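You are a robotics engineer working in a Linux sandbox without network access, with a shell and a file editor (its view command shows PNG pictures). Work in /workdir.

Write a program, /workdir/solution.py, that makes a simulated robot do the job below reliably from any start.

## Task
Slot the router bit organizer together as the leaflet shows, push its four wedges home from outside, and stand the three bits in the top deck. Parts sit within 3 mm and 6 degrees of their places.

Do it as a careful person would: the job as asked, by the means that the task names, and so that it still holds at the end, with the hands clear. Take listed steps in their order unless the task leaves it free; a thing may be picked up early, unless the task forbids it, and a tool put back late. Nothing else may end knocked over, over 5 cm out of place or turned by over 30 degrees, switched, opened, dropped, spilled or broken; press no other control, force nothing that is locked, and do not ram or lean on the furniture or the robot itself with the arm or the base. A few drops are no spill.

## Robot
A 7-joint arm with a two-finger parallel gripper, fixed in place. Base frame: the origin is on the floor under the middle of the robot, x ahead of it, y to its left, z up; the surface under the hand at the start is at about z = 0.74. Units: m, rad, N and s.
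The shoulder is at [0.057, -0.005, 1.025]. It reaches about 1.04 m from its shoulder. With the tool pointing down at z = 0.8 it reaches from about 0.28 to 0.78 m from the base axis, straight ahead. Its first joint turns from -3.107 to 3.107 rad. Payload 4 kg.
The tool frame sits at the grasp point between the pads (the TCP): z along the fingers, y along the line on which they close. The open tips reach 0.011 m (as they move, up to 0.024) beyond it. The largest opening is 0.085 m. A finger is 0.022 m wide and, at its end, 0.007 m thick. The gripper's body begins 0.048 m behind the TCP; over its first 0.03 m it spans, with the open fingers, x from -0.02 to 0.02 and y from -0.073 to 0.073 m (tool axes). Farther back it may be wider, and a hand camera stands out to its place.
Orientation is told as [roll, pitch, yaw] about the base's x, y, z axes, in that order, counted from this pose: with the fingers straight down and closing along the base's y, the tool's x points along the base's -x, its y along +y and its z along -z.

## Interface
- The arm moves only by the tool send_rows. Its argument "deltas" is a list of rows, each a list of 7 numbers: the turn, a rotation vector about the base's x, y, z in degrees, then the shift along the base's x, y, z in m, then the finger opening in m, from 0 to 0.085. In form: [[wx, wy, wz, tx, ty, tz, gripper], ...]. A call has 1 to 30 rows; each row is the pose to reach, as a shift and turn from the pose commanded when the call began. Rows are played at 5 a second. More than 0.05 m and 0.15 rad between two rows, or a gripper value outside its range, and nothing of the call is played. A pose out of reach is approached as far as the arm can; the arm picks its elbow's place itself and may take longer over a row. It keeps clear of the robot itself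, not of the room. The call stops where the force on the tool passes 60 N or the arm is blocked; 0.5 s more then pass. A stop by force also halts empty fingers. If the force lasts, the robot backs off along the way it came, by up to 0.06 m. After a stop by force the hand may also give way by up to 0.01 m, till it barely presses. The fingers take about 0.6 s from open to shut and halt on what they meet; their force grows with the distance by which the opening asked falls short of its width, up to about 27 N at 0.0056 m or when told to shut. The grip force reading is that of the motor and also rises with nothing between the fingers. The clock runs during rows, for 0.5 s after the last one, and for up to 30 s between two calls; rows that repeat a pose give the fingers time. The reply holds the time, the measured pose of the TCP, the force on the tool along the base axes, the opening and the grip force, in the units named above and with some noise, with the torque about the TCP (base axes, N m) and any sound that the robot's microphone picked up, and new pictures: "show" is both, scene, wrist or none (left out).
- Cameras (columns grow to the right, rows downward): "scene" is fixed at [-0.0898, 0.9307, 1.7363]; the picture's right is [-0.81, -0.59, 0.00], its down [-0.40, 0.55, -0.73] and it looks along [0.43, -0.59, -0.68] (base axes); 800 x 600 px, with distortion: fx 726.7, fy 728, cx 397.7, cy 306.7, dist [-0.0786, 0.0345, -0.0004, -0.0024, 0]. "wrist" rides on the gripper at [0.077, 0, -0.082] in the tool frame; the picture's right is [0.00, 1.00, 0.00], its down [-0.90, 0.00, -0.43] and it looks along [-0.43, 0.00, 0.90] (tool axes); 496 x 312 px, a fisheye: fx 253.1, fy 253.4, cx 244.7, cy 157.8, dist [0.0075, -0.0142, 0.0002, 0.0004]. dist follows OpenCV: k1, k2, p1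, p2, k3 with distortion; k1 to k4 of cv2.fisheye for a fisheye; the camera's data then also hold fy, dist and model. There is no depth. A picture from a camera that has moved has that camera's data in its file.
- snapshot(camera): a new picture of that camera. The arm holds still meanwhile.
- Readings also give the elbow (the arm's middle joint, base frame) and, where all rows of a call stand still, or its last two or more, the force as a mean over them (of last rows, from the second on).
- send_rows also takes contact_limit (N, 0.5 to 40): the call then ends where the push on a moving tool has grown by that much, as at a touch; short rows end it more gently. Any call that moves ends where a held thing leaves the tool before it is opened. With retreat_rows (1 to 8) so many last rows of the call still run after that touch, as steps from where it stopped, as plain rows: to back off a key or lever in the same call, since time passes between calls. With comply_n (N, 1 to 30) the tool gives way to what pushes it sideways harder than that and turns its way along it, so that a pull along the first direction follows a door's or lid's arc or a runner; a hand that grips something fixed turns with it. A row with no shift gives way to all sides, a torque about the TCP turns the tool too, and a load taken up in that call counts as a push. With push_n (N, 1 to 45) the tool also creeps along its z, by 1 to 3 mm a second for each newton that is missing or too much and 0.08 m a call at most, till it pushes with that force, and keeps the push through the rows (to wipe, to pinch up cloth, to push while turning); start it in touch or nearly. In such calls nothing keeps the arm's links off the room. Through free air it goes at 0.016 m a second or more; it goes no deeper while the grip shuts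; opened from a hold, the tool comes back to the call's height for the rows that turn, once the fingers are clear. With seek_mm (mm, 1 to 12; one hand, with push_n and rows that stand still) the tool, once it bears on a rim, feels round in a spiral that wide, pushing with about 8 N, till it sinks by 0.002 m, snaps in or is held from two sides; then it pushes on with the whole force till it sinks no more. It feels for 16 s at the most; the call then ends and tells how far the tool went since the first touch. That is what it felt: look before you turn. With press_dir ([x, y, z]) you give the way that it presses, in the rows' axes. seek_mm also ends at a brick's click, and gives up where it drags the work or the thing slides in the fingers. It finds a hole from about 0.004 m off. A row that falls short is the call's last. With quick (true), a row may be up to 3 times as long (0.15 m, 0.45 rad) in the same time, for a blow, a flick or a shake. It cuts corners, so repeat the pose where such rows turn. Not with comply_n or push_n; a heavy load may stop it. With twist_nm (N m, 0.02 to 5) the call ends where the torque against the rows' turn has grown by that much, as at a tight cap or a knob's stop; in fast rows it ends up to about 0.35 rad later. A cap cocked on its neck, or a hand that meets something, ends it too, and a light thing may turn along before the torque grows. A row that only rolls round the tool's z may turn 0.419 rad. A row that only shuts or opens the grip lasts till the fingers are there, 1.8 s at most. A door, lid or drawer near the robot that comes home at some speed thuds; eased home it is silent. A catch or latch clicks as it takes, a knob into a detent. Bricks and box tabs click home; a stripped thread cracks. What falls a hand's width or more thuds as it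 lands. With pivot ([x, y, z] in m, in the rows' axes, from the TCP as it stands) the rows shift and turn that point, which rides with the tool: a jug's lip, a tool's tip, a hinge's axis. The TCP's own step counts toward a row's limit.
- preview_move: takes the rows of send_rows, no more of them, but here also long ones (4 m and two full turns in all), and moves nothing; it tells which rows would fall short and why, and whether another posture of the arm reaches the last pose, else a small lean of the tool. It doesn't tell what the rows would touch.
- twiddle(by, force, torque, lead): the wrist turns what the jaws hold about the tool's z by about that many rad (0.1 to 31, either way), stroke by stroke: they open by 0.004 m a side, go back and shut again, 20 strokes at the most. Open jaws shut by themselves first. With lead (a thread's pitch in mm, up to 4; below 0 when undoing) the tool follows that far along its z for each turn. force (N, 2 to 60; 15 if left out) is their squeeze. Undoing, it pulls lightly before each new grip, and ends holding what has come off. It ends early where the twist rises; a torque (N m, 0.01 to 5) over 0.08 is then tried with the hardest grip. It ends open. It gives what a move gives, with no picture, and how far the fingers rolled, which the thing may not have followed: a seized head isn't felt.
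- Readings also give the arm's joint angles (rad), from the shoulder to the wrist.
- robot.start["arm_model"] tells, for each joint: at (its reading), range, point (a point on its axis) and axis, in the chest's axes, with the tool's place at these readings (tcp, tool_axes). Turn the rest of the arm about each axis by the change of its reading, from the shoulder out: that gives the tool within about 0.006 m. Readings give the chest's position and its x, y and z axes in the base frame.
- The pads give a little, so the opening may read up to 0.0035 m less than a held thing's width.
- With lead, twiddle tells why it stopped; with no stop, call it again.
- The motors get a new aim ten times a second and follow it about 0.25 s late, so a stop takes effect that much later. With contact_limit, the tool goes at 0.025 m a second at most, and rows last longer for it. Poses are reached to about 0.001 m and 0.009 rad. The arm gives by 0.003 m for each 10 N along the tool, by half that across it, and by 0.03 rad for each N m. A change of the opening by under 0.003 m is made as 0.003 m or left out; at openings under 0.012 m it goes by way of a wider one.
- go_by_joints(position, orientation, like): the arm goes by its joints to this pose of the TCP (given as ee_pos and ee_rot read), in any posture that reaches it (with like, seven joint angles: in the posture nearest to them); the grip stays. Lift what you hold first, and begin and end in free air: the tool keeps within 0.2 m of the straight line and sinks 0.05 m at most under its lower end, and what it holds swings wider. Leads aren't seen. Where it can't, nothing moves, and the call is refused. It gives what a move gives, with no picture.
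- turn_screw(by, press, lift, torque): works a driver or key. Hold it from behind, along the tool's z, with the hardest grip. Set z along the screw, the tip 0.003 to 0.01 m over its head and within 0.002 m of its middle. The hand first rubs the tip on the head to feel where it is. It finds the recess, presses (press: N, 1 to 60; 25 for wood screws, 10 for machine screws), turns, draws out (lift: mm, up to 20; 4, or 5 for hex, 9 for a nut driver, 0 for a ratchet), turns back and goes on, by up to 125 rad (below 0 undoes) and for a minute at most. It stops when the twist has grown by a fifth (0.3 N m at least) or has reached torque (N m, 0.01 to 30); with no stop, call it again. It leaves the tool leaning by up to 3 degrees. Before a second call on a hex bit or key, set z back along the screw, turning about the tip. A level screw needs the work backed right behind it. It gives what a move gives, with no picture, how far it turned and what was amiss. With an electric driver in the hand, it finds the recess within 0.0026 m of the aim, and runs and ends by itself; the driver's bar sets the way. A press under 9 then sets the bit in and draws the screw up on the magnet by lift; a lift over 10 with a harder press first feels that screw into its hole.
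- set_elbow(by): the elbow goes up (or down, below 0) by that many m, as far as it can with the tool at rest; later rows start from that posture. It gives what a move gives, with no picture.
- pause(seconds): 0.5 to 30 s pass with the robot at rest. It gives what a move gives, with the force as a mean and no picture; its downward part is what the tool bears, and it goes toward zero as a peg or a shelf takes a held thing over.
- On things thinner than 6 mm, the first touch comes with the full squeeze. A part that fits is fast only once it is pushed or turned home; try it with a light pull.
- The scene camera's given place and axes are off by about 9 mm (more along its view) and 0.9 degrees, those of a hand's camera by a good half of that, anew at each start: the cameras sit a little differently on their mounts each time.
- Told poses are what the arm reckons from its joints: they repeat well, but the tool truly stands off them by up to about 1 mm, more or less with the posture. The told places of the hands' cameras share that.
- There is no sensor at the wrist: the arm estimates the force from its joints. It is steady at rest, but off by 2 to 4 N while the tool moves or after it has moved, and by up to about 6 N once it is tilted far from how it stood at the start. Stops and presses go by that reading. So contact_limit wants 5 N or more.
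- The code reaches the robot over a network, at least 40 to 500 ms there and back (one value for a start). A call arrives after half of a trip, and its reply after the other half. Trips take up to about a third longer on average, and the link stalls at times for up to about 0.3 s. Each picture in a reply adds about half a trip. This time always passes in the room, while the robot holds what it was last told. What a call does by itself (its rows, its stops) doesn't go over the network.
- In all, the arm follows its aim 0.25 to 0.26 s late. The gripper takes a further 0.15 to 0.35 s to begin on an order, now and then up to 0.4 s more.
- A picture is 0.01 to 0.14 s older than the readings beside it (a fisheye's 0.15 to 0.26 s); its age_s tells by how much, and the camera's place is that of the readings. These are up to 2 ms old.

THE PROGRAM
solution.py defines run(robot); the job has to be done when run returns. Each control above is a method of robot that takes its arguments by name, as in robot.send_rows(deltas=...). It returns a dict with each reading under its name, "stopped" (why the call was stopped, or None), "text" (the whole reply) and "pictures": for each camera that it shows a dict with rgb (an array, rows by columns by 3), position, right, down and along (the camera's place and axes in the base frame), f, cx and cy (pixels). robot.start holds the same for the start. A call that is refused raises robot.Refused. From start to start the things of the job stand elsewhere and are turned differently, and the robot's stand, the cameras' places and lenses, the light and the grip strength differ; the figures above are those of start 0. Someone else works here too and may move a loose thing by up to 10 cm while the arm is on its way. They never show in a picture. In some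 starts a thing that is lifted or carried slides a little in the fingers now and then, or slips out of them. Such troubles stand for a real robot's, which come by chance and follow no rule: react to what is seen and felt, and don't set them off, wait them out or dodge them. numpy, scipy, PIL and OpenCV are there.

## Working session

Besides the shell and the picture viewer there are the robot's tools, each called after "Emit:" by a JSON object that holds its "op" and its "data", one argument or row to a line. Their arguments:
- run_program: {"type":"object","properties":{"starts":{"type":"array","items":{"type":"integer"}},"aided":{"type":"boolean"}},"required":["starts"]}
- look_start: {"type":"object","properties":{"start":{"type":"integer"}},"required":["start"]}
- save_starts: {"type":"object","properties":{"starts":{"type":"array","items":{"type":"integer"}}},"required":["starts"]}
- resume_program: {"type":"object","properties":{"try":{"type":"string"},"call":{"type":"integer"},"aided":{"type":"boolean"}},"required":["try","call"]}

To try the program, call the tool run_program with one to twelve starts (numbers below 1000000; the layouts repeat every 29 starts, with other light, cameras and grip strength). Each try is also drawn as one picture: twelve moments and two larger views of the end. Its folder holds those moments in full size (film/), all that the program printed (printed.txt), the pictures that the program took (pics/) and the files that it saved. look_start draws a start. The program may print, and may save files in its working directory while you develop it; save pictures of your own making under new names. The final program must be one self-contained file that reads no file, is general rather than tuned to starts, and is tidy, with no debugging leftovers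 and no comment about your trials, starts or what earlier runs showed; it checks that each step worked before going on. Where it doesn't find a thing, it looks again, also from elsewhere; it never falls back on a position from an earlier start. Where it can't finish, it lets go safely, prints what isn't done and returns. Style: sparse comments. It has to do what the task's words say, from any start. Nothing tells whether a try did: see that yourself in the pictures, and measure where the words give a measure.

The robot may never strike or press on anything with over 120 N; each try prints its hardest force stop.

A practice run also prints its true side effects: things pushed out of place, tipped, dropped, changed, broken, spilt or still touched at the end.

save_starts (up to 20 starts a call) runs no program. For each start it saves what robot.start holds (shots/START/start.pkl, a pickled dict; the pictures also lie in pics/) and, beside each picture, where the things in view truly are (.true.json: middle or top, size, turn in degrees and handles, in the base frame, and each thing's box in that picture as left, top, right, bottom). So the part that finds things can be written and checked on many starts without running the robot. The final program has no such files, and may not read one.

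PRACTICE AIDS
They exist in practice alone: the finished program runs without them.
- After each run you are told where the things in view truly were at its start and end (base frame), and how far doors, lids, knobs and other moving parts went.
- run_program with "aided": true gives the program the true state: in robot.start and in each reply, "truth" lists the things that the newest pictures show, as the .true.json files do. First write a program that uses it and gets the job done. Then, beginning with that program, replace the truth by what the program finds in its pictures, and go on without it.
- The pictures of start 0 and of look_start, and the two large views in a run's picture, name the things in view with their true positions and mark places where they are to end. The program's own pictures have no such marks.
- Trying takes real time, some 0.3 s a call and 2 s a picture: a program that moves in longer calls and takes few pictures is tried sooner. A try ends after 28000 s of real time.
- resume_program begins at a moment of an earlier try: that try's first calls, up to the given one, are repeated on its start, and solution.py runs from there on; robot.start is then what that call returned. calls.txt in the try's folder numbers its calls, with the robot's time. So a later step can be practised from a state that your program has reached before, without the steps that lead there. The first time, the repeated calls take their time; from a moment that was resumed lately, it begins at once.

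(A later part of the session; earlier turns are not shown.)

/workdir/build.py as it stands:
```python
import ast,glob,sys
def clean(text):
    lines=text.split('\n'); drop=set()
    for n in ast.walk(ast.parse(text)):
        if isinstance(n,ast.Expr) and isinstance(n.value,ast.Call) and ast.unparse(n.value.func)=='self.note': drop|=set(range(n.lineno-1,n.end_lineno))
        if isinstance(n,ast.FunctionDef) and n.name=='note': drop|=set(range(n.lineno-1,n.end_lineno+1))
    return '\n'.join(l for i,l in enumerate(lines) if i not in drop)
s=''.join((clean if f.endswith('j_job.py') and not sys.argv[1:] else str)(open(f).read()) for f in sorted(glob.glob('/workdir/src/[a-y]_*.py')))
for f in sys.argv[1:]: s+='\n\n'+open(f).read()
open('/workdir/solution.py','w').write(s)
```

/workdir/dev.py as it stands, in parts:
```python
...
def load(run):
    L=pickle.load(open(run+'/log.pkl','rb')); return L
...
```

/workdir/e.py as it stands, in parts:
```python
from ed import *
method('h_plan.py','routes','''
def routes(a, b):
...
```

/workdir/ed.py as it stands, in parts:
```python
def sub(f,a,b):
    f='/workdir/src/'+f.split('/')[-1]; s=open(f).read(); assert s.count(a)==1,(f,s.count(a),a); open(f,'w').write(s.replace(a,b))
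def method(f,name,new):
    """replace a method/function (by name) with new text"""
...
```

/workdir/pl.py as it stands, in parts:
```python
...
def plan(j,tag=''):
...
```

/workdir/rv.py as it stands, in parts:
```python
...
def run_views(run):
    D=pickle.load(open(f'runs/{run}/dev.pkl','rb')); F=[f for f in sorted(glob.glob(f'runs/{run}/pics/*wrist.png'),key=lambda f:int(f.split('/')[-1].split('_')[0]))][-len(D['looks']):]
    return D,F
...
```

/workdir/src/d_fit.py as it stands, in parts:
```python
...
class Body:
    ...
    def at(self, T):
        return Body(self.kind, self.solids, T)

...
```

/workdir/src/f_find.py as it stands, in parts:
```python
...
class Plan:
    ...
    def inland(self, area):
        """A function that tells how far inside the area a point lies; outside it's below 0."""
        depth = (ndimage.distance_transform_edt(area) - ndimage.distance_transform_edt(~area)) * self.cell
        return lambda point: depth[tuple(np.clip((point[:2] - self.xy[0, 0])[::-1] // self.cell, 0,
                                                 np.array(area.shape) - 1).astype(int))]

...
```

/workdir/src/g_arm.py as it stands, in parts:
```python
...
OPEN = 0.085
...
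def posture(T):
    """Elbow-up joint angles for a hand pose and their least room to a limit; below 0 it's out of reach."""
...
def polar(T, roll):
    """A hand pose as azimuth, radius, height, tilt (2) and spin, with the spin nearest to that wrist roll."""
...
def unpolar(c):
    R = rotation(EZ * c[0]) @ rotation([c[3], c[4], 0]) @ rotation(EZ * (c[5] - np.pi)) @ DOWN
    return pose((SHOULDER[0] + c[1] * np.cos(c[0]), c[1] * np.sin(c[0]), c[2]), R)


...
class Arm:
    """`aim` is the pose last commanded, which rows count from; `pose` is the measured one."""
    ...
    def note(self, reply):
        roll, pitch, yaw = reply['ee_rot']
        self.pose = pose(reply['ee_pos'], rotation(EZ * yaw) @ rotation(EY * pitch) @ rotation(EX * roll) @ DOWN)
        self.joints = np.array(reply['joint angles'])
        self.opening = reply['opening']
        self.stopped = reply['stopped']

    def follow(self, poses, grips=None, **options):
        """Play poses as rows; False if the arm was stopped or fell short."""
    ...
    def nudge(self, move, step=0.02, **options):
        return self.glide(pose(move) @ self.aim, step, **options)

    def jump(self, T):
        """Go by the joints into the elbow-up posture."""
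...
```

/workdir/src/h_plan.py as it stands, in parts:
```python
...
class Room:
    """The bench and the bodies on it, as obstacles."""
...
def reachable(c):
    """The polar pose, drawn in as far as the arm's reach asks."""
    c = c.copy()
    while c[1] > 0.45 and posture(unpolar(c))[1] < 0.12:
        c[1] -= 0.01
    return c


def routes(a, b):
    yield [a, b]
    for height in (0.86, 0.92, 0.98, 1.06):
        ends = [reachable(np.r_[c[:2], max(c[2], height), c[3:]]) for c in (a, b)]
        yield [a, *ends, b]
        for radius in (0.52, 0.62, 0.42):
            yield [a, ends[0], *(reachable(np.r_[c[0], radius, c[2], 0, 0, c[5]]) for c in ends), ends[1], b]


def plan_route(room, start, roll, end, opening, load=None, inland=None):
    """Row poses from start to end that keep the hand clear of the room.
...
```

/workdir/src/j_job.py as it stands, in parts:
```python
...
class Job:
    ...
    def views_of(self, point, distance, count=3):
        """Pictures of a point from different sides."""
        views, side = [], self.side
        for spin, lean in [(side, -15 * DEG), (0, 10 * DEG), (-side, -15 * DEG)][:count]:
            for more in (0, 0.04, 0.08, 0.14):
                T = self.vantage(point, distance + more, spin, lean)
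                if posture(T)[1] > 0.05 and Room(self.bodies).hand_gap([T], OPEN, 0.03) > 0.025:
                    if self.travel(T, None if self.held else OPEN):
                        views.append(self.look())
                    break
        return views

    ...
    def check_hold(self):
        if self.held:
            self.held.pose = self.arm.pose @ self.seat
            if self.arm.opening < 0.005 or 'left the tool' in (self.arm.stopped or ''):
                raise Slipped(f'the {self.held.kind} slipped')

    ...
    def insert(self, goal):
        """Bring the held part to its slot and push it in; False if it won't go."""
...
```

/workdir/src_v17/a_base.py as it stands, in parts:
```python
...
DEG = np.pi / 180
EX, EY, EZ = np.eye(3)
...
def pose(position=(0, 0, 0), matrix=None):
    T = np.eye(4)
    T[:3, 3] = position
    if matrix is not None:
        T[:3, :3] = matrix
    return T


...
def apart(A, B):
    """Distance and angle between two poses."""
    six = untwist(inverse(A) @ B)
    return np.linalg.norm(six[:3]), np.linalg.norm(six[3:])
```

View /workdir/v/a.jpg

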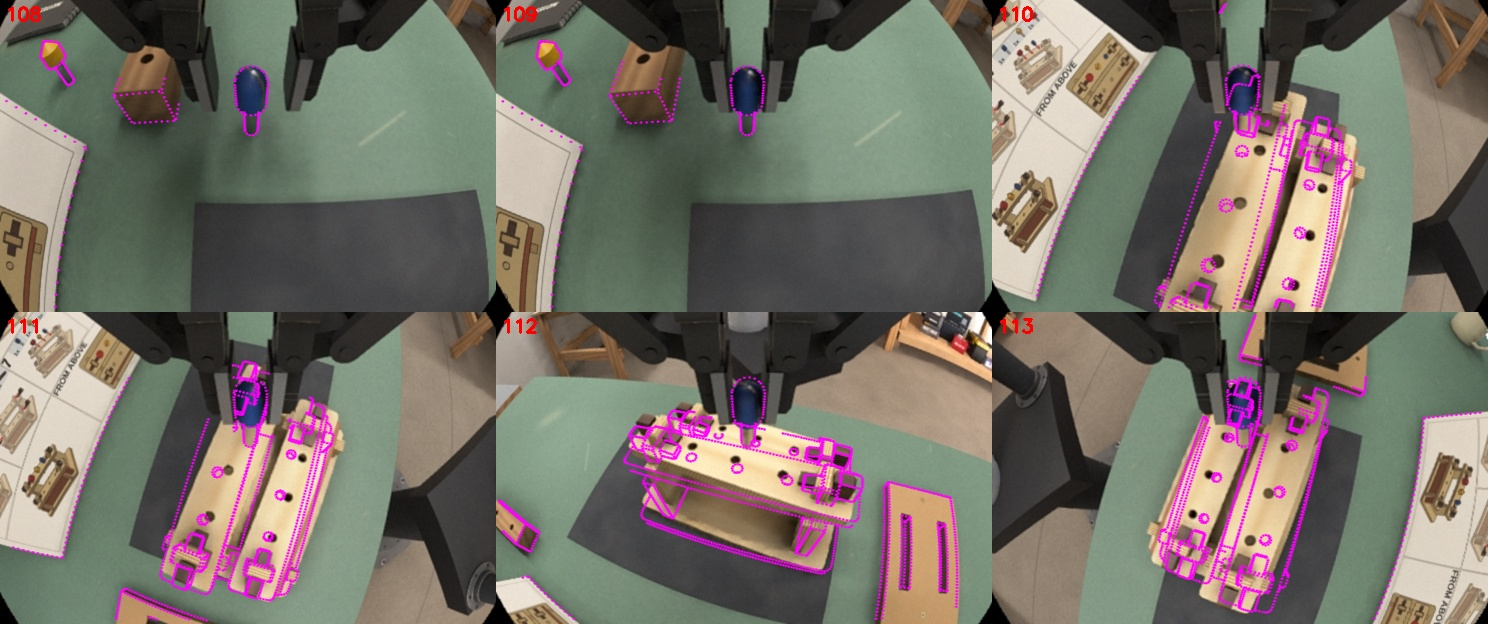

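```bash
cd /workdir && python - <<'E'
from rv import *
D,F=run_views('021_start80')
for i in range(96,112):
    l=D['looks'][i]; t=[(t['centre'],t['yaw']) for t in l['truth'] or [] if 'floor' in t['name']]
    print(i+1,round(l['clock']),t,(l['hand'][:3,3]*1e3).round(),l['hand'][:3,2].round(2))
E
sed -n 303,330p runs/021_start80/calls.txt | cut -c1-200; python rv.py 021_start80 "[99,100,101,103,104,105]" 3 1
```

```text
97 590 [([0.293, 0.43, 0.748], 135.0)] [534. 281. 796.] [-0.    0.01 -1.  ]
98 600 [([0.293, 0.43, 0.748], 135.0)] [503. 434. 940.] [ 0.17 -0.19 -0.97]
99 605 [([0.293, 0.43, 0.748], 135.0)] [522. 406. 934.] [-0.13 -0.12 -0.98]
100 613 [([0.293, 0.43, 0.748], 135.0)] [546. 385. 939.] [-0.17  0.19 -0.97]
101 629 [([0.289, 0.422, 0.748], 130.0)] [476. 394. 849.] [ 0.57 -0.34 -0.74]
102 632 [([0.289, 0.422, 0.748], 130.0)] [538. 420. 804.] [ 0.58 -0.33 -0.74]
103 639 [([0.289, 0.422, 0.748], 130.0)] [568. 403. 766.] [ 0.55 -0.38 -0.74]
104 641 [([0.289, 0.422, 0.748], 130.0)] [568. 403. 766.] [ 0.55 -0.38 -0.74]
105 656 [([0.289, 0.422, 0.748], 130.0)] [544. 302. 819.] [ 0.    0.79 -0.61]
106 673 [([0.289, 0.422, 0.748], 130.0)] [583. 362. 906.] [-0.    0.01 -1.  ]
107 676 [([0.289, 0.422, 0.748], 130.0)] [545. 324. 846.] [ 0.   -0.01 -1.  ]
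108 682 [([0.289, 0.422, 0.748], 130.0)] [545. 324. 795.] [ 0.   -0.01 -1.  ]
109 685 [([0.289, 0.422, 0.748], 130.0)] [545. 324. 796.] [ 0.   -0.01 -1.  ]
110 691 [([0.289, 0.422, 0.748], 130.0)] [345. 420. 922.] [-0.01  0.   -1.  ]
111 696 [([0.289, 0.422, 0.748], 130.0)] [322. 414. 948.] [-0.22  0.13 -0.97]
112 701 [([0.289, 0.422, 0.748], 130.0)] [320. 478. 942.] [-0.08 -0.15 -0.98]
303 611.6 s go_by_joints
304 612.8 s send_rows
305 613.0 s snapshot
306 623.0 s send_rows
307 627.5 s go_by_joints
308 628.6 s send_rows
309 628.9 s snapshot
310 632.2 s send_rows
311 632.4 s snapshot
312 634.9 s send_rows
313 636.6 s send_rows
314 638.8 s send_rows
315 639.1 s snapshot
316 641.1 s send_rows
317 641.4 s snapshot
318 643.3 s send_rows
319 650.6 s send_rows
320 651.9 s send_rows
321 654.6 s go_by_joints
322 655.8 s send_rows
323 656.1 s snapshot
324 658.6 s send_rows
325 660.9 s send_rows
326 662.5 s send_rows
327 664.4 s send_rows
328 671.8 s send_rows
329 673.3 s send_rows
330 673.6 s snapshot
```

View /workdir/v/a.jpg

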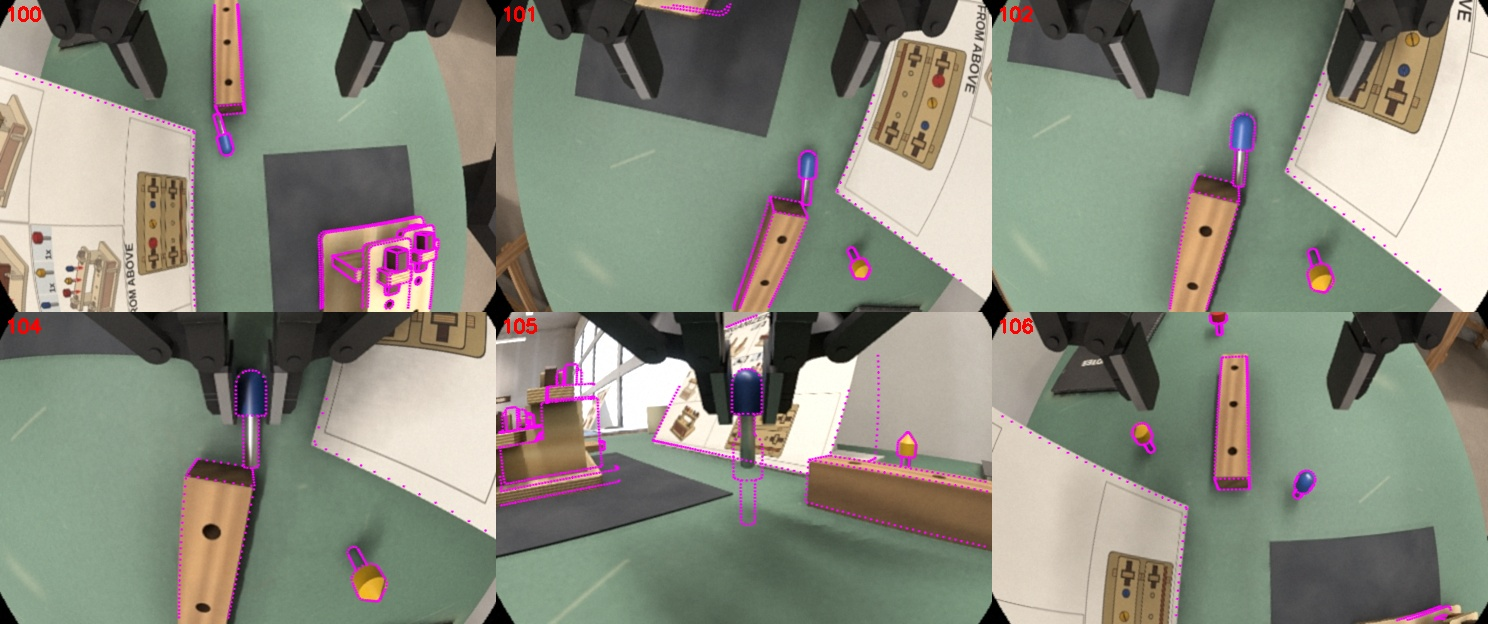

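```bash
cd /workdir && python - <<'E'
from rv import *
import os,re
rows=[]
for d in sorted(glob.glob('runs/02[01]_start*')):
    run=os.path.basename(d); D=pickle.load(open(d+'/dev.pkl','rb')); C={int(l.split()[0]):float(l.split()[1]) for l in open(d+'/calls.txt') if l[0].isdigit()}
    for l in open(d+'/log.txt'):
        if ' jump ' in l:
            w=l.split(); c=int(w[1][1:]); p=int(w[2][1:]); L=D['looks'][min(p,len(D['looks'])-1)]
            rows.append((L['hand'][2,3],C[c]-C[c-1],bool(L['held']),np.arccos(-L['hand'][2,2])/DEG))
R=np.array(rows); print(len(R),'jumps in 22 runs')
for a,b in ((.7,.8),(.8,.85),(.85,.9),(.9,.96),(.96,2)):
    m=(R[:,0]>=a)&(R[:,0]<b); print(a,b,m.sum(),'dur',np.percentile(R[m,1],[10,50,90]) if m.any() else '', 'held',R[m,2].sum(),'lean',np.percentile(R[m,3],[10,50,90]) if m.any() else '')
E
grep -l set_elbow *.py src_v*/* 2>/dev/null | head
```

```text
317 jumps in 22 runs
0.7 0.8 1 dur [2.9 2.9 2.9] held 1.0 lean [7.6829 7.6829 7.6829]
0.8 0.85 29 dur [2.6  3.1  4.64] held 23.0 lean [ 0.4799 45.3211 52.839 ]
0.85 0.9 94 dur [2.5 2.9 3.5] held 17.0 lean [ 0.2653  1.2399 10.4862]
0.9 0.96 157 dur [2.5 3.  3.6] held 8.0 lean [ 0.4929 14.9542 15.184 ]
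0.96 2 36 dur [2.4  2.65 3.55] held 0.0 lean [14.6971 15.0125 15.2984]
ex4.py
```

```bash
cd /workdir && cat ex4.py | head -30; cat > probe.py <<'E'
np.set_printoptions(precision=2, suppress=True, linewidth=200)
def run(robot):
    arm = Arm(robot); room = Room([]); rng = np.random.default_rng(1); n = 0
    for k in range(40):
        while True:
            c = np.array([rng.uniform(-0.6, 1.5), rng.uniform(0.35, 0.65), rng.uniform(1.03, 1.08), *rng.normal(0, 0.35, 2), rng.uniform(-2.5, 2.5)])
            T = unpolar(c)
            if posture(T)[1] > 0.15: break
        ok = arm.follow(plan_route(room, arm.aim, arm.joints[6], T, OPEN) + [T] * 2)
        if not ok: print('fail', arm.joints, posture(T)[0]); arm.jump(T); continue
        if abs(arm.joints[2]) > 0.6:
            q, P = arm.joints, arm.pose; t = robot.pause(seconds=0.5)['clock']
            try: r = robot.set_elbow(by=0.3)
            except robot.Refused as e: print('refused', e); continue
            arm.note(r); print(q[[0, 2, 4, 6]], '->', arm.joints[[0, 2, 4, 6]], 'want', posture(T)[0][[0, 4, 6]], 'moved %.1f mm %.2f deg' % (apart(P, arm.pose)[0] * 1e3, apart(P, arm.pose)[1] / DEG), '%.1fs' % (r['clock'] - t))
            if n == 0: print(r['text'][:300])
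            n += 1
            if n > 11: break
E
python build.py probe.py
```

```text
def run(robot):
    np.set_printoptions(precision=2,suppress=True,linewidth=150)
    a=Arm(robot); f=open('out.txt','w')
    T=hand_pose((.5,.05,.9),-1.5); a.glide(T,rest=2)
    print(a.joints,a.reply['clock'],file=f); a.note(robot.set_elbow(by=.2)); print(a.joints,a.reply['clock'],a.reply['text'][-200:],file=f)
    ref=a.pose.copy(); cmd=np.zeros(6)
    def go(d,rest=1,**k):
        nonlocal cmd
        d=np.array(d,float); a.note(robot.send_rows(deltas=[[*d[3:],*(d[:3]*1e-3),.085]]*(1+rest),**k)); cmd=cmd+d
        return np.r_[(a.pose[:3,3]-ref[:3,3])*1e3,rotvec(a.pose[:3,:3]@ref[:3,:3].T)/DEG]-cmd
    for name,d,k in (('zero',[0]*6,{}),('z.1',[0,0,.1,0,0,0],{}),('z.3',[0,0,.3,0,0,0],{}),('x.6',[.6,0,0,0,0,0],{}),('z1',[0,0,1,0,0,0],{}),('z5',[0,0,5,0,0,0],{}),('z20',[0,0,20,0,0,0],{}),('z5c',[0,0,5,0,0,0],dict(contact_limit=8)),('z5comply',[0,0,5,0,0,0],dict(comply_n=5)),('r.1',[0,0,0,0,0,.1],{}),('r.3',[0,0,0,0,0,.3],{}),('r2',[0,0,0,0,0,2],{})):
        E=np.array([go(np.array(d)*(-1)**i,**k) for i in range(12)])
        print(name,'mean',E.mean(0),'sd',E.std(0),'alt',(E[::2].mean(0)-E[1::2].mean(0))/2,file=f)
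        if name in('z.3','z5'): print(E[:6],file=f)
    f.close()
```

Emit:
{"op": "run_program", "data": {
  "starts": [0],
  "aided": true
}}

```text
start 0: the program ran to its end; ended at 208 s after 53 calls; force stops 0; side effects: none; picture: runs/022_start0/film.png
truly, at the start (base frame, m): organizer floor middle [0.528, 0.263, 0.748], turned 9.0 degrees; stepped cheek middle [0.541, 0.395, 0.798], turned -90.0 degrees; stepped cheek middle [0.541, 0.455, 0.798], turned -90.0 degrees; notched rail middle [0.5, 0.547, 0.758], turned -32.0 degrees; drilled deck middle [0.41, -0.22, 0.746], turned -90.0 degrees; locking wedge middle [0.653, 0.003, 0.751], turned -178.0 degrees; locking wedge middle [0.586, -0.276, 0.75], turned 43.0 degrees; drilled deck middle [0.49, -0.161, 0.746], turned -81.0 degrees; locking wedge middle [0.678, 0.124, 0.75], turned -113.0 degrees; locking wedge middle [0.575, -0.138, 0.75], turned 117.0 degrees; red router bit middle [0.668, -0.323, 0.762], turned 22.0 degrees; yellow router bit middle [0.813, -0.158, 0.765], turned 155.0 degrees; blue router bit middle [0.423, -0.024, 0.766], turned -157.0 degrees; leaflet middle [0.831, 0.168, 0.873], turned -86.0 degrees
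truly, at the end (base frame, m): organizer floor middle [0.528, 0.263, 0.748], turned 9.0 degrees; stepped cheek middle [0.541, 0.395, 0.798], turned -90.0 degrees; stepped cheek middle [0.541, 0.455, 0.798], turned -90.0 degrees; notched rail middle [0.5, 0.547, 0.758], turned -32.0 degrees; drilled deck middle [0.41, -0.22, 0.746], turned -90.0 degrees; locking wedge middle [0.653, 0.003, 0.751], turned -178.0 degrees; locking wedge middle [0.586, -0.276, 0.75], turned 43.0 degrees; drilled deck middle [0.49, -0.161, 0.746], turned -81.0 degrees; locking wedge middle [0.678, 0.124, 0.75], turned -113.0 degrees; locking wedge middle [0.575, -0.138, 0.75], turned 117.0 degrees; red router bit middle [0.668, -0.323, 0.762], turned 22.0 degrees; yellow router bit middle [0.813, -0.158, 0.765], turned 155.0 degrees; blue router bit middle [0.423, -0.024, 0.766], turned -157.0 degrees; leaflet middle [0.831, 0.168, 0.873], turned -86.0 degrees
[ 0.67 -0.66  0.19  0.03] -> [ 0.76 -0.5   0.11  0.1 ] want [ 1.07 -0.1   0.27] moved 0.2 mm 0.13 deg 1.2s
clock: 6.5
ee_pos: [0.2578, 0.4287, 1.0572]
ee_rot: [-0.1, 0.012, -1.808]
force: [0.5, 1.0, -0.4]
torque: [-0.16, 0.3, 0.11]
opening: 0.0853
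grip_force: 0.0
joint angles: [0.764, 0.45, -0.497, 1.304, 0.11, 1.436, 0.099]
elbow: [0.194, 0.1201, 1.405]
out of reach, approached as far as the arm can: ro
[ 1.27 -0.69  0.6   2.06] -> [ 1.38 -0.33  0.36  2.18] want [1.5  0.14 2.29] moved 0.3 mm 0.33 deg 1.6s
[ 0.85 -1.1   0.54  1.68] -> [ 1.09 -0.35  0.1   2.  ] want [ 1.23 -0.08  2.13] moved 0.6 mm 0.50 deg 2.2s
[ 1.12  0.66  0.06 -2.34] -> [ 1.09  0.55  0.14 -2.37] want [ 0.93  0.53 -2.54] moved 0.3 mm 0.11 deg 1.1s
[ 0.29  0.71 -0.16 -2.19] -> [ 0.29  0.71 -0.16 -2.19] want [-0.35  0.05 -2.39] moved 0.1 mm 0.18 deg 0.8s
```

```bash
cd /workdir && cat > probe.py <<'E'
def run(robot):
    print(robot.start['joint angles'], robot.start['ee_pos'])
    robot.snapshot(camera='scene')
E
python build.py probe.py; tail -4 solution.py
```

```text
def run(robot):
    print(robot.start['joint angles'], robot.start['ee_pos'])
    robot.snapshot(camera='scene')
```

Emit:
{"op": "resume_program", "data": {
  "try": "021_start80",
  "call": 306,
  "aided": true
}}

```text
start 80: the program ran to its end; ended at 624 s after 1 calls; force stops 0; side effects: none; picture: runs/023_start80/film.png
truly, at the start (base frame, m): organizer floor middle [0.293, 0.43, 0.748], turned 134.0 degrees; stepped cheek middle [0.174, 0.591, 0.798], turned -45.0 degrees; stepped cheek middle [0.132, 0.634, 0.798], turned -45.0 degrees; notched rail middle [0.357, 0.621, 0.758], turned 136.0 degrees; drilled deck middle [0.492, 0.087, 0.746], turned -36.0 degrees; locking wedge middle [0.493, 0.231, 0.75], turned -91.0 degrees; locking wedge middle [0.507, 0.37, 0.752], turned -177.0 degrees; drilled deck middle [0.634, 0.136, 0.746], turned -57.0 degrees; locking wedge middle [0.44, 0.485, 0.751], turned -82.0 degrees; locking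 wedge middle [0.755, 0.165, 0.75], turned 125.0 degrees; red router bit middle [0.803, 0.197, 0.762], turned 52.0 degrees; yellow router bit middle [0.7, 0.398, 0.765], turned 81.0 degrees; blue router bit middle [0.534, 0.281, 0.766], turned 110.0 degrees
truly, at the end (base frame, m): organizer floor middle [0.293, 0.43, 0.748], turned 135.0 degrees; stepped cheek middle [0.238, 0.481, 0.799], turned -45.0 degrees; stepped cheek middle [0.343, 0.374, 0.799], turned -45.0 degrees; notched rail middle [0.256, 0.393, 0.772], turned 135.0 degrees; drilled deck middle [0.316, 0.452, 0.83], turned -45.0 degrees; locking wedge middle [0.328, 0.355, 0.812], turned -45.0 degrees; locking wedge middle [0.219, 0.465, 0.812], turned 135.0 degrees; drilled deck middle [0.274, 0.41, 0.796], turned -45.0 degrees; locking wedge middle [0.37, 0.396, 0.846], turned -45.0 degrees; locking wedge middle [0.261, 0.507, 0.846], turned 135.0 degrees; red router bit middle [0.803, 0.197, 0.762], turned 52.0 degrees; yellow router bit middle [0.7, 0.398, 0.765], turned 81.0 degrees; blue router bit middle [0.585, 0.391, 0.748], turned -124.0 degrees; leaflet middle [0.548, 0.632, 0.873], turned -48.0 degrees
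[1.677, 1.164, 1.166, 1.457, -0.358, 0.913, -1.293] [0.4771, 0.3943, 0.8494]
```

```bash
cd /workdir && python - <<'E'
from ed import *
method('j_job.py','travel','''    def cruise(self, T, opening):
        """Follow a route to a pose in free air, round whatever is known to be in the way."""
        arm = self.arm
        opening = arm.grip if opening is None or self.held else opening
        load = (self.held.at(self.seat), self.plan.inland(self.area)) if self.held else ()
        poses = plan_route(Room(self.bodies), arm.aim, arm.joints[6], T, max(opening, arm.opening), *load) + [T] * 2
        arrived = arm.follow(poses, np.where(np.arange(len(poses)) < min(3, len(poses) - 2), arm.grip, opening))
        self.check_hold()
        return arrived

    def travel(self, T, opening=None):
        """Go to a pose in free air; where the elbow strays or the arm falls short, it's set right high up."""
        arm = self.arm
        for attempt in range(4):
            if self.cruise(T, opening) and (attempt or abs(arm.joints[2]) < 0.6):
                return True
            if arm.stopped:
                arm.nudge(0.04 * EZ)
            elif self.cruise(aloft(arm.aim), opening) or arm.pose[2, 3] > 0.96:
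                arm.jump(aloft(T))
            self.check_hold()
        return False
''')
sub('j_job.py',"self.travel(T, None if self.held else OPEN)","self.travel(T, OPEN)")
sub('h_plan.py','''def routes(a, b):''','''def aloft(T):
    """A pose like this one, high enough over the bench for a move by the joints, which strays from the straight way."""
    c = polar(T, posture(T)[0][6])
    poses = [unpolar(reachable(np.r_[c[0], np.clip(c[1], 0.4, 0.56), max(c[2], 1.02), share * c[3:5], c[5]]))
             for share in (1, 0.7, 0.4, 0)]
    return next((high for high in poses if posture(high)[1] > 0.11), poses[-1])


def routes(a, b):''')
E
cat > /tmp/t.py <<'E'
import os; os.chdir('/workdir')
import sys; sys.path.insert(0,'/workdir')
from rv import *
M=[]
for d in sorted(glob.glob('runs/02[01]_start*')):
    D=pickle.load(open(d+'/dev.pkl','rb'))
    for l in D['looks']:
        A=aloft(l['hand']); M.append((posture(A)[1],*apart(A,l['hand'])))
M=np.array(M); print(len(M),np.percentile(M,[0,1,50,99,100],axis=0))
E
python /tmp/t.py; awk 'length>120{print FILENAME":"FNR": "$0}' src/[a-y]_*.py | grep -v self.note; cat inject.py
```

```text
3462 [[0.0994 0.     0.    ]
 [0.1393 0.     0.    ]
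 [0.6338 0.1565 0.    ]
 [0.8953 0.303  0.    ]
 [0.9445 0.3695 0.6474]]
_I = dict(rng=None, armed=False, left=5, p=0.3)
def _arm_drop(j, *a, **k):
    if _I['rng'] is None: _I['rng'] = np.random.default_rng(int(j.robot.start['pictures']['scene']['rgb'].sum()))
    _I['armed'] = bool(j.held) and _I['left'] > 0 and _I['rng'].random() < _I['p']
_wrap(Job, 'travel', _arm_drop)
_plain = _Robot.__getattr__
def _faulty(self, n):
    f = _plain(self, n)
    def g(**k):
        if n == 'send_rows' and _I['armed']:
            _I['armed'] = False; _I['left'] -= 1
            rows = k['deltas']; cut = int(_I['rng'].integers(0, max(1, len(rows) - 3)))
            rows = rows[:cut] + [r[:6] + [0.06] for r in rows[cut:cut + 4]]
            _say('  INJECT', cut, len(k['deltas']))
            r = dict(f(deltas=rows)); r['stopped'] = 'the held thing left the tool'
            return r
        return f(**k)
    return g
_Robot.__getattr__ = _faulty
```

```bash
cd /workdir && python build.py hook.py inject.py && python -c "import solution" && cp -r src src_v18
```

```text
(no output)
```

Emit:
{"op": "run_program", "data": {
  "starts": [88,89,90,91,92,93,94,95,96,97],
  "aided": true
}}

```text
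start 88: the program ran to its end; ended at 1984 s after 714 calls; force stops 0; side effects: none; picture: runs/024_start88/film.png
truly, at the start (base frame, m): organizer floor middle [0.328, 0.417, 0.748], turned -46.0 degrees; stepped cheek middle [0.174, 0.591, 0.798], turned -45.0 degrees; stepped cheek middle [0.132, 0.634, 0.798], turned -45.0 degrees; notched rail middle [0.01, 0.719, 0.758], turned -14.0 degrees; drilled deck middle [0.447, 0.107, 0.746], turned -33.0 degrees; locking wedge middle [0.451, 0.474, 0.751], turned 153.0 degrees; locking wedge middle [0.568, 0.23, 0.75], turned -52.0 degrees; drilled deck middle [0.559, 0.147, 0.746], turned -45.0 degrees; locking wedge middle [0.537, 0.351, 0.75], turned 44.0 degrees; locking wedge middle [0.418, 0.298, 0.752], turned 160.0 degrees; red router bit middle [0.632, 0.233, 0.762], turned 59.0 degrees; yellow router bit middle [0.515, 0.296, 0.765], turned -56.0 degrees; blue router bit middle [0.69, 0.135, 0.766], turned 35.0 degrees
truly, at the end (base frame, m): organizer floor middle [0.337, 0.42, 0.748], turned -39.0 degrees; stepped cheek middle [0.241, 0.461, 0.764], turned 48.0 degrees; stepped cheek middle [0.401, 0.317, 0.767], turned -76.0 degrees; notched rail middle [0.23, 0.411, 0.842], turned 49.0 degrees; drilled deck middle [0.309, 0.409, 0.773], turned -37.0 degrees; locking wedge middle [0.451, 0.474, 0.751], turned 153.0 degrees; locking wedge middle [0.588, 0.213, 0.75], turned -62.0 degrees; drilled deck middle [0.511, 0.314, 0.76], turned -40.0 degrees; locking wedge middle [0.54, 0.366, 0.746], turned 36.0 degrees; locking wedge middle [0.467, 0.264, 0.75], turned 116.0 degrees; red router bit middle [0.632, 0.233, 0.762], turned 59.0 degrees; yellow router bit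 middle [0.534, 0.321, 0.749], turned -62.0 degrees; blue router bit middle [0.69, 0.135, 0.766], turned 35.0 degrees; leaflet middle [0.626, 0.54, 0.873], turned -38.0 degrees
Stopped: the organizer was lost from sight.
Not done: lower deck, top deck, lower wedge of the left cheek, lower wedge of the right cheek, top wedge of the left cheek, top wedge of the right cheek, red bit, yellow bit, blue bit

start 89: the program ran to its end; ended at 1273 s after 534 calls; force stops 0; side effects: none; picture: runs/024_start89/film.png
truly, at the start (base frame, m): organizer floor middle [0.46, 0.159, 0.748], turned -94.0 degrees; stepped cheek middle [0.491, 0.345, 0.798], turned -90.0 degrees; stepped cheek middle [0.491, 0.405, 0.798], turned -90.0 degrees; notched rail middle [0.418, 0.517, 0.758], turned 52.0 degrees; drilled deck middle [0.321, -0.304, 0.746], turned -82.0 degrees; locking wedge middle [0.592, -0.02, 0.752], turned 87.0 degrees; locking wedge middle [0.416, -0.056, 0.752], turned 132.0 degrees; drilled deck middle [0.437, -0.247, 0.746], turned -84.0 degrees; locking wedge middle [0.542, -0.005, 0.752], turned 97.0 degrees; locking wedge middle [0.377, 0.004, 0.751], turned 178.0 degrees; red router bit middle [0.554, -0.317, 0.762], turned 12.0 degrees; yellow router bit middle [0.5, -0.054, 0.767], turned -1.0 degrees; blue router bit middle [0.376, -0.108, 0.766], turned -27.0 degrees
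truly, at the end (base frame, m): organizer floor middle [0.458, 0.16, 0.748], turned -94.0 degrees; stepped cheek middle [0.461, 0.235, 0.798], turned -95.0 degrees; stepped cheek middle [0.449, 0.086, 0.798], turned -95.0 degrees; notched rail middle [0.406, 0.164, 0.772], turned 85.0 degrees; drilled deck middle [0.49, 0.158, 0.83], turned -94.0 degrees; locking wedge middle [0.437, 0.24, 0.812], turned 85.0 degrees; locking wedge middle [0.496, 0.235, 0.846], turned 85.0 degrees; drilled deck middle [0.431, 0.163, 0.796], turned -95.0 degrees; locking wedge middle [0.425, 0.085, 0.812], turned -95.0 degrees; locking wedge middle [0.484, 0.081, 0.846], turned -95.0 degrees; red router bit middle [0.494, 0.2, 0.83], turned 44.0 degrees; yellow router bit middle [0.49, 0.158, 0.833], turned 87.0 degrees; blue router bit middle [0.487, 0.116, 0.834], turned 13.0 degrees; leaflet middle [0.744, 0.226, 0.873], turned -93.0 degrees
The organizer is built and the bits stand in it.

start 90: the program ran to its end; ended at 1207 s after 610 calls; force stops 0; side effects: none; picture: runs/024_start90/film.png
truly, at the start (base frame, m): organizer floor middle [0.506, 0.112, 0.748], turned -166.0 degrees; stepped cheek middle [0.442, 0.295, 0.798], turned -90.0 degrees; stepped cheek middle [0.442, 0.355, 0.798], turned -90.0 degrees; notched rail middle [0.471, 0.509, 0.758], turned 148.0 degrees; drilled deck middle [0.311, -0.181, 0.746], turned 98.0 degrees; locking wedge middle [0.482, -0.162, 0.75], turned -32.0 degrees; locking wedge middle [0.635, -0.277, 0.75], turned 23.0 degrees; drilled deck middle [0.39, -0.25, 0.746], turned -91.0 degrees; locking wedge middle [0.463, -0.101, 0.752], turned 65.0 degrees; locking wedge middle [0.465, -0.336,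 0.75], turned -49.0 degrees; red router bit middle [0.416, -0.081, 0.764], turned 27.0 degrees; yellow router bit middle [0.611, -0.02, 0.765], turned -75.0 degrees; blue router bit middle [0.654, -0.317, 0.766], turned -100.0 degrees
truly, at the end (base frame, m): organizer floor middle [0.505, 0.113, 0.748], turned -166.0 degrees; stepped cheek middle [0.578, 0.134, 0.798], turned -166.0 degrees; stepped cheek middle [0.432, 0.099, 0.798], turned -166.0 degrees; notched rail middle [0.493, 0.164, 0.772], turned -166.0 degrees; drilled deck middle [0.513, 0.083, 0.83], turned -166.0 degrees; locking wedge middle [0.588, 0.102, 0.846], turned 14.0 degrees; locking wedge middle [0.438, 0.065, 0.846], turned -166.0 degrees; drilled deck middle [0.499, 0.14, 0.796], turned 14.0 degrees; locking wedge middle [0.424, 0.122, 0.812], turned -166.0 degrees; locking wedge middle [0.575, 0.158, 0.812], turned 14.0 degrees; red router bit middle [0.554, 0.093, 0.83], turned 176.0 degrees; yellow router bit middle [0.513, 0.083, 0.833], turned -61.0 degrees; blue router bit middle [0.473, 0.073, 0.834], turned 25.0 degrees; leaflet middle [0.786, 0.02, 0.873], turned -96.0 degrees
The organizer is built and the bits stand in it.

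start 91: the program ran to its end; ended at 927 s after 479 calls; force stops 0; side effects: none; picture: runs/024_start91/film.png
truly, at the start (base frame, m): organizer floor middle [0.252, 0.462, 0.748], turned -96.0 degrees; stepped cheek middle [0.139, 0.627, 0.798], turned -45.0 degrees; stepped cheek middle [0.097, 0.669, 0.798], turned -45.0 degrees; notched rail middle [0.005, 0.767, 0.758], turned -28.0 degrees; drilled deck middle [0.419, 0.129, 0.746], turned -49.0 degrees; locking wedge middle [0.277, 0.237, 0.75], turned -44.0 degrees; locking wedge middle [0.41, 0.28, 0.75], turned -81.0 degrees; drilled deck middle [0.507, 0.16, 0.746], turned -47.0 degrees; locking wedge middle [0.468, 0.394, 0.752], turned 23.0 degrees; locking wedge middle [0.492, 0.323, 0.75], turned 162.0 degrees; red router bit middle [0.614, 0.244, 0.762], turned 63.0 degrees; yellow router bit middle [0.608, 0.452, 0.765], turned 176.0 degrees; blue router bit middle [0.317, 0.279, 0.766], turned 173.0 degrees
truly, at the end (base frame, m): organizer floor middle [0.252, 0.461, 0.748], turned -97.0 degrees; stepped cheek middle [0.239, 0.387, 0.798], turned -97.0 degrees; stepped cheek middle [0.258, 0.536, 0.798], turned -97.0 degrees; notched rail middle [0.2, 0.468, 0.772], turned 83.0 degrees; drilled deck middle [0.283, 0.457, 0.83], turned 83.0 degrees; locking wedge middle [0.293, 0.533, 0.846], turned 83.0 degrees; locking wedge middle [0.273, 0.379, 0.846], turned -98.0 degrees; drilled deck middle [0.224, 0.464, 0.796], turned 83.0 degrees; locking wedge middle [0.234, 0.541, 0.812], turned 82.0 degrees; locking wedge middle [0.215, 0.387, 0.812], turned -97.0 degrees; red router bit middle [0.288, 0.498, 0.83], turned 101.0 degrees; yellow router bit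 middle [0.283, 0.457, 0.833], turned -147.0 degrees; blue router bit middle [0.278, 0.415, 0.834], turned -180.0 degrees; leaflet middle [0.426, 0.733, 0.873], turned -45.0 degrees
The organizer is built and the bits stand in it.

start 92: the program ran to its end; ended at 1575 s after 661 calls; force stops 0; side effects: none; picture: runs/024_start92/film.png
truly, at the start (base frame, m): organizer floor middle [0.501, 0.042, 0.748], turned -101.0 degrees; stepped cheek middle [0.441, 0.345, 0.798], turned -90.0 degrees; stepped cheek middle [0.441, 0.405, 0.798], turned -90.0 degrees; notched rail middle [0.51, 0.491, 0.758], turned -177.0 degrees; drilled deck middle [0.312, -0.108, 0.746], turned -82.0 degrees; locking wedge middle [0.517, -0.326, 0.75], turned -104.0 degrees; locking wedge middle [0.521, -0.138, 0.75], turned 69.0 degrees; drilled deck middle [0.39, -0.2, 0.746], turned -91.0 degrees; locking wedge middle [0.589, -0.362, 0.75], turned 0.0 degrees; locking wedge middle [0.29, -0.272, 0.75], turned 130.0 degrees; red router bit middle [0.646, -0.33, 0.762], turned -133.0 degrees; yellow router bit middle [0.47, -0.151, 0.765], turned 72.0 degrees; blue router bit middle [0.458, -0.275, 0.766], turned 142.0 degrees; leaflet middle [0.751, 0.033, 0.873], turned -95.0 degrees
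truly, at the end (base frame, m): organizer floor middle [0.502, 0.041, 0.748], turned -101.0 degrees; stepped cheek middle [0.513, 0.115, 0.798], turned -101.0 degrees; stepped cheek middle [0.484, -0.032, 0.798], turned -101.0 degrees; notched rail middle [0.451, 0.052, 0.772], turned 79.0 degrees; drilled deck middle [0.533, 0.035, 0.83], turned -101.0 degrees; locking wedge middle [0.49, 0.123, 0.812], turned 79.0 degrees; locking wedge middle [0.46, -0.03, 0.812], turned -101.0 degrees; drilled deck middle [0.475, 0.046, 0.796], turned -101.0 degrees; locking wedge middle [0.547, 0.111, 0.846], turned 77.0 degrees; locking wedge middle [0.518, -0.042, 0.846], turned -101.0 degrees; red router bit middle [0.541, 0.075, 0.83], turned -100.0 degrees; yellow router bit middle [0.533, 0.034, 0.833], turned 91.0 degrees; blue router bit middle [0.525, -0.007, 0.834], turned 176.0 degrees; leaflet middle [0.751, 0.033, 0.873], turned -95.0 degrees
The organizer is built and the bits stand in it.

start 93: the program ran to its end; ended at 1251 s after 656 calls; force stops 0; side effects: none; picture: runs/024_start93/film.png
truly, at the start (base frame, m): organizer floor middle [0.289, 0.418, 0.748], turned 173.0 degrees; stepped cheek middle [0.174, 0.521, 0.798], turned -45.0 degrees; stepped cheek middle [0.132, 0.563, 0.798], turned -45.0 degrees; notched rail middle [0.061, 0.681, 0.758], turned -103.0 degrees; drilled deck middle [0.382, 0.096, 0.746], turned -50.0 degrees; locking wedge middle [0.399, 0.23, 0.752], turned 6.0 degrees; locking wedge middle [0.425, 0.287, 0.752], turned -13.0 degrees; drilled deck middle [0.682, 0.015, 0.746], turned -25.0 degrees; locking wedge middle [0.727, 0.286, 0.75], turned 131.0 degrees; locking wedge middle [0.467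, 0.18, 0.75], turned 86.0 degrees; red router bit middle [0.762, 0.345, 0.762], turned 144.0 degrees; yellow router bit middle [0.556, 0.253, 0.765], turned 73.0 degrees; blue router bit middle [0.578, 0.339, 0.766], turned -130.0 degrees
truly, at the end (base frame, m): organizer floor middle [0.289, 0.418, 0.748], turned 173.0 degrees; stepped cheek middle [0.363, 0.406, 0.798], turned -7.0 degrees; stepped cheek middle [0.214, 0.425, 0.798], turned -7.0 degrees; notched rail middle [0.282, 0.367, 0.772], turned 173.0 degrees; drilled deck middle [0.293, 0.449, 0.83], turned -7.0 degrees; locking wedge middle [0.37, 0.44, 0.846], turned -7.0 degrees; locking wedge middle [0.362, 0.381, 0.812], turned -7.0 degrees; drilled deck middle [0.285, 0.391, 0.796], turned -7.0 degrees; locking wedge middle [0.216, 0.459, 0.846], turned 172.0 degrees; locking wedge middle [0.207, 0.4, 0.812], turned 171.0 degrees; red router bit middle [0.252, 0.454, 0.83], turned 137.0 degrees; yellow router bit middle [0.294, 0.449, 0.833], turned 110.0 degrees; blue router bit middle [0.335, 0.445, 0.834], turned -105.0 degrees; leaflet middle [0.459, 0.625, 0.873], turned -40.0 degrees
The organizer is built and the bits stand in it.

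start 94: the program ran to its end; ended at 1028 s after 543 calls; force stops 0; side effects: none; picture: runs/024_start94/film.png
truly, at the start (base frame, m): organizer floor middle [0.271, 0.497, 0.748], turned -135.0 degrees; stepped cheek middle [0.174, 0.591, 0.798], turned -45.0 degrees; stepped cheek middle [0.132, 0.634, 0.798], turned -45.0 degrees; notched rail middle [0.05, 0.687, 0.758], turned -96.0 degrees; drilled deck middle [0.521, 0.094, 0.746], turned 144.0 degrees; locking wedge middle [0.445, 0.42, 0.752], turned -45.0 degrees; locking wedge middle [0.78, 0.26, 0.75], turned -75.0 degrees; drilled deck middle [0.612, 0.183, 0.746], turned -65.0 degrees; locking wedge middle [0.412, 0.245, 0.751], turned 38.0 degrees; locking wedge middle [0.55, 0.465, 0.75], turned -26.0 degrees; red router bit middle [0.391, 0.374, 0.764], turned 30.0 degrees; yellow router bit middle [0.422, 0.34, 0.767], turned -134.0 degrees; blue router bit middle [0.304, 0.352, 0.768], turned 153.0 degrees
truly, at the end (base frame, m): organizer floor middle [0.271, 0.498, 0.748], turned -136.0 degrees; stepped cheek middle [0.219, 0.443, 0.798], turned 44.0 degrees; stepped cheek middle [0.327, 0.548, 0.798], turned 44.0 degrees; notched rail middle [0.307, 0.461, 0.772], turned -136.0 degrees; drilled deck middle [0.29, 0.478, 0.796], turned -136.0 degrees; locking wedge middle [0.234, 0.423, 0.812], turned -136.0 degrees; locking wedge middle [0.304, 0.575, 0.846], turned 44.0 degrees; drilled deck middle [0.249, 0.521, 0.83], turned 44.0 degrees; locking wedge middle [0.193, 0.466, 0.846], turned -136.0 degrees; locking wedge middle [0.346, 0.532, 0.812], turned 44.0 degrees; red router bit middle [0.219, 0.492, 0.83], turned 58.0 degrees; yellow router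 bit middle [0.248, 0.521, 0.833], turned 152.0 degrees; blue router bit middle [0.279, 0.551, 0.834], turned 178.0 degrees
The organizer is built and the bits stand in it.

start 95: the program ran to its end; ended at 1598 s after 808 calls; force stops 0; side effects: none; picture: runs/024_start95/film.png
truly, at the start (base frame, m): organizer floor middle [0.31, 0.457, 0.748], turned 46.0 degrees; stepped cheek middle [0.139, 0.627, 0.798], turned -45.0 degrees; stepped cheek middle [0.097, 0.669, 0.798], turned -45.0 degrees; notched rail middle [0.157, 0.53, 0.759], turned -145.0 degrees; drilled deck middle [0.339, 0.184, 0.746], turned 136.0 degrees; locking wedge middle [0.421, 0.391, 0.752], turned -145.0 degrees; locking wedge middle [0.456, 0.353, 0.751], turned -33.0 degrees; drilled deck middle [0.538, 0.156, 0.746], turned 54.0 degrees; locking wedge middle [0.417, 0.321, 0.751], turned -81.0 degrees; locking wedge middle [0.651, 0.163, 0.75], turned 66.0 degrees; red router bit middle [0.787, 0.256, 0.762], turned -84.0 degrees; yellow router bit middle [0.494, 0.278, 0.765], turned 70.0 degrees; blue router bit middle [0.537, 0.318, 0.766], turned -33.0 degrees
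truly, at the end (base frame, m): organizer floor middle [0.31, 0.456, 0.748], turned 46.0 degrees; stepped cheek middle [0.364, 0.508, 0.799], turned 46.0 degrees; stepped cheek middle [0.26, 0.4, 0.799], turned 46.0 degrees; notched rail middle [0.347, 0.42, 0.772], turned -134.0 degrees; drilled deck middle [0.287, 0.479, 0.83], turned -134.0 degrees; locking wedge middle [0.276, 0.381, 0.812], turned -134.0 degrees; locking wedge middle [0.341, 0.534, 0.846], turned 46.0 degrees; drilled deck middle [0.33, 0.437, 0.796], turned 46.0 degrees; locking wedge middle [0.233, 0.423, 0.846], turned -134.0 degrees; locking wedge middle [0.384, 0.493, 0.812], turned 46.0 degrees; red router bit middle [0.258, 0.449, 0.83], turned 49.0 degrees; yellow router bit middle [0.288, 0.479, 0.833], turned 100.0 degrees; blue router bit middle [0.316, 0.509, 0.834], turned 88.0 degrees; leaflet middle [0.52, 0.665, 0.873], turned -62.0 degrees
The organizer is built and the bits stand in it.

start 96: the program ran to its end; ended at 1391 s after 694 calls; force stops 0; side effects: none; picture: runs/024_start96/film.png
truly, at the start (base frame, m): organizer floor middle [0.503, 0.236, 0.748], turned -85.0 degrees; stepped cheek middle [0.541, 0.395, 0.798], turned -90.0 degrees; stepped cheek middle [0.541, 0.455, 0.798], turned -90.0 degrees; notched rail middle [0.536, 0.601, 0.758], turned -92.0 degrees; drilled deck middle [0.385, -0.266, 0.746], turned -78.0 degrees; locking wedge middle [0.752, -0.098, 0.75], turned 135.0 degrees; locking wedge middle [0.566, 0.039, 0.752], turned -175.0 degrees; drilled deck middle [0.555, -0.174, 0.746], turned 115.0 degrees; locking wedge middle [0.755, -0.168, 0.75], turned 169.0 degrees; locking wedge middle [0.399, 0.075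, 0.75], turned 104.0 degrees; red router bit middle [0.578, 0.079, 0.764], turned 82.0 degrees; yellow router bit middle [0.676, 0.157, 0.765], turned 77.0 degrees; blue router bit middle [0.649, 0.087, 0.766], turned -70.0 degrees
truly, at the end (base frame, m): organizer floor middle [0.502, 0.236, 0.748], turned -85.0 degrees; stepped cheek middle [0.492, 0.311, 0.798], turned -85.0 degrees; stepped cheek middle [0.506, 0.161, 0.798], turned -85.0 degrees; notched rail middle [0.45, 0.232, 0.772], turned -85.0 degrees; drilled deck middle [0.534, 0.239, 0.83], turned -85.0 degrees; locking wedge middle [0.467, 0.311, 0.812], turned 95.0 degrees; locking wedge middle [0.481, 0.157, 0.812], turned -85.0 degrees; drilled deck middle [0.474, 0.234, 0.796], turned 95.0 degrees; locking wedge middle [0.54, 0.162, 0.846], turned -85.0 degrees; locking wedge middle [0.526, 0.316, 0.846], turned 95.0 degrees; red router bit middle [0.53, 0.28, 0.83], turned -44.0 degrees; yellow router bit middle [0.533, 0.239, 0.833], turned 83.0 degrees; blue router bit middle [0.538, 0.197, 0.834], turned -50.0 degrees; leaflet middle [0.871, 0.153, 0.873], turned -86.0 degrees
The organizer is built and the bits stand in it.

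start 97: the program ran to its end; ended at 1453 s after 679 calls; force stops 0; side effects: none; picture: runs/024_start97/film.png
truly, at the start (base frame, m): organizer floor middle [0.337, 0.5, 0.748], turned 35.0 degrees; stepped cheek middle [0.174, 0.662, 0.798], turned -45.0 degrees; stepped cheek middle [0.132, 0.705, 0.798], turned -45.0 degrees; notched rail middle [0.147, 0.81, 0.758], turned -136.0 degrees; drilled deck middle [0.469, 0.159, 0.746], turned -37.0 degrees; locking wedge middle [0.483, 0.407, 0.752], turned 10.0 degrees; locking wedge middle [0.742, 0.216, 0.75], turned -171.0 degrees; drilled deck middle [0.5, 0.257, 0.746], turned -46.0 degrees; locking wedge middle [0.27, 0.326, 0.75], turned 23.0 degrees; locking wedge middle [0.599, 0.295, 0.75], turned 137.0 degrees; red router bit middle [0.651, 0.22, 0.762], turned 163.0 degrees; yellow router bit middle [0.656, 0.288, 0.765], turned -52.0 degrees; blue router bit middle [0.555, 0.512, 0.766], turned -160.0 degrees
truly, at the end (base frame, m): organizer floor middle [0.337, 0.5, 0.748], turned 35.0 degrees; stepped cheek middle [0.278, 0.454, 0.798], turned 35.0 degrees; stepped cheek middle [0.4, 0.541, 0.798], turned 35.0 degrees; notched rail middle [0.367, 0.458, 0.772], turned -145.0 degrees; drilled deck middle [0.319, 0.527, 0.83], turned 35.0 degrees; locking wedge middle [0.29, 0.433, 0.812], turned -145.0 degrees; locking wedge middle [0.256, 0.482, 0.846], turned -145.0 degrees; drilled deck middle [0.353, 0.478, 0.796], turned 35.0 degrees; locking wedge middle [0.417, 0.523, 0.812], turned 35.0 degrees; locking wedge middle [0.382, 0.571, 0.846], turned 36.0 degrees; red router bit middle [0.285, 0.503, 0.83], turned -146.0 degrees; yellow router bit middle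 [0.319, 0.527, 0.833], turned -16.0 degrees; blue router bit middle [0.354, 0.551, 0.834], turned 85.0 degrees
The organizer is built and the bits stand in it.
```

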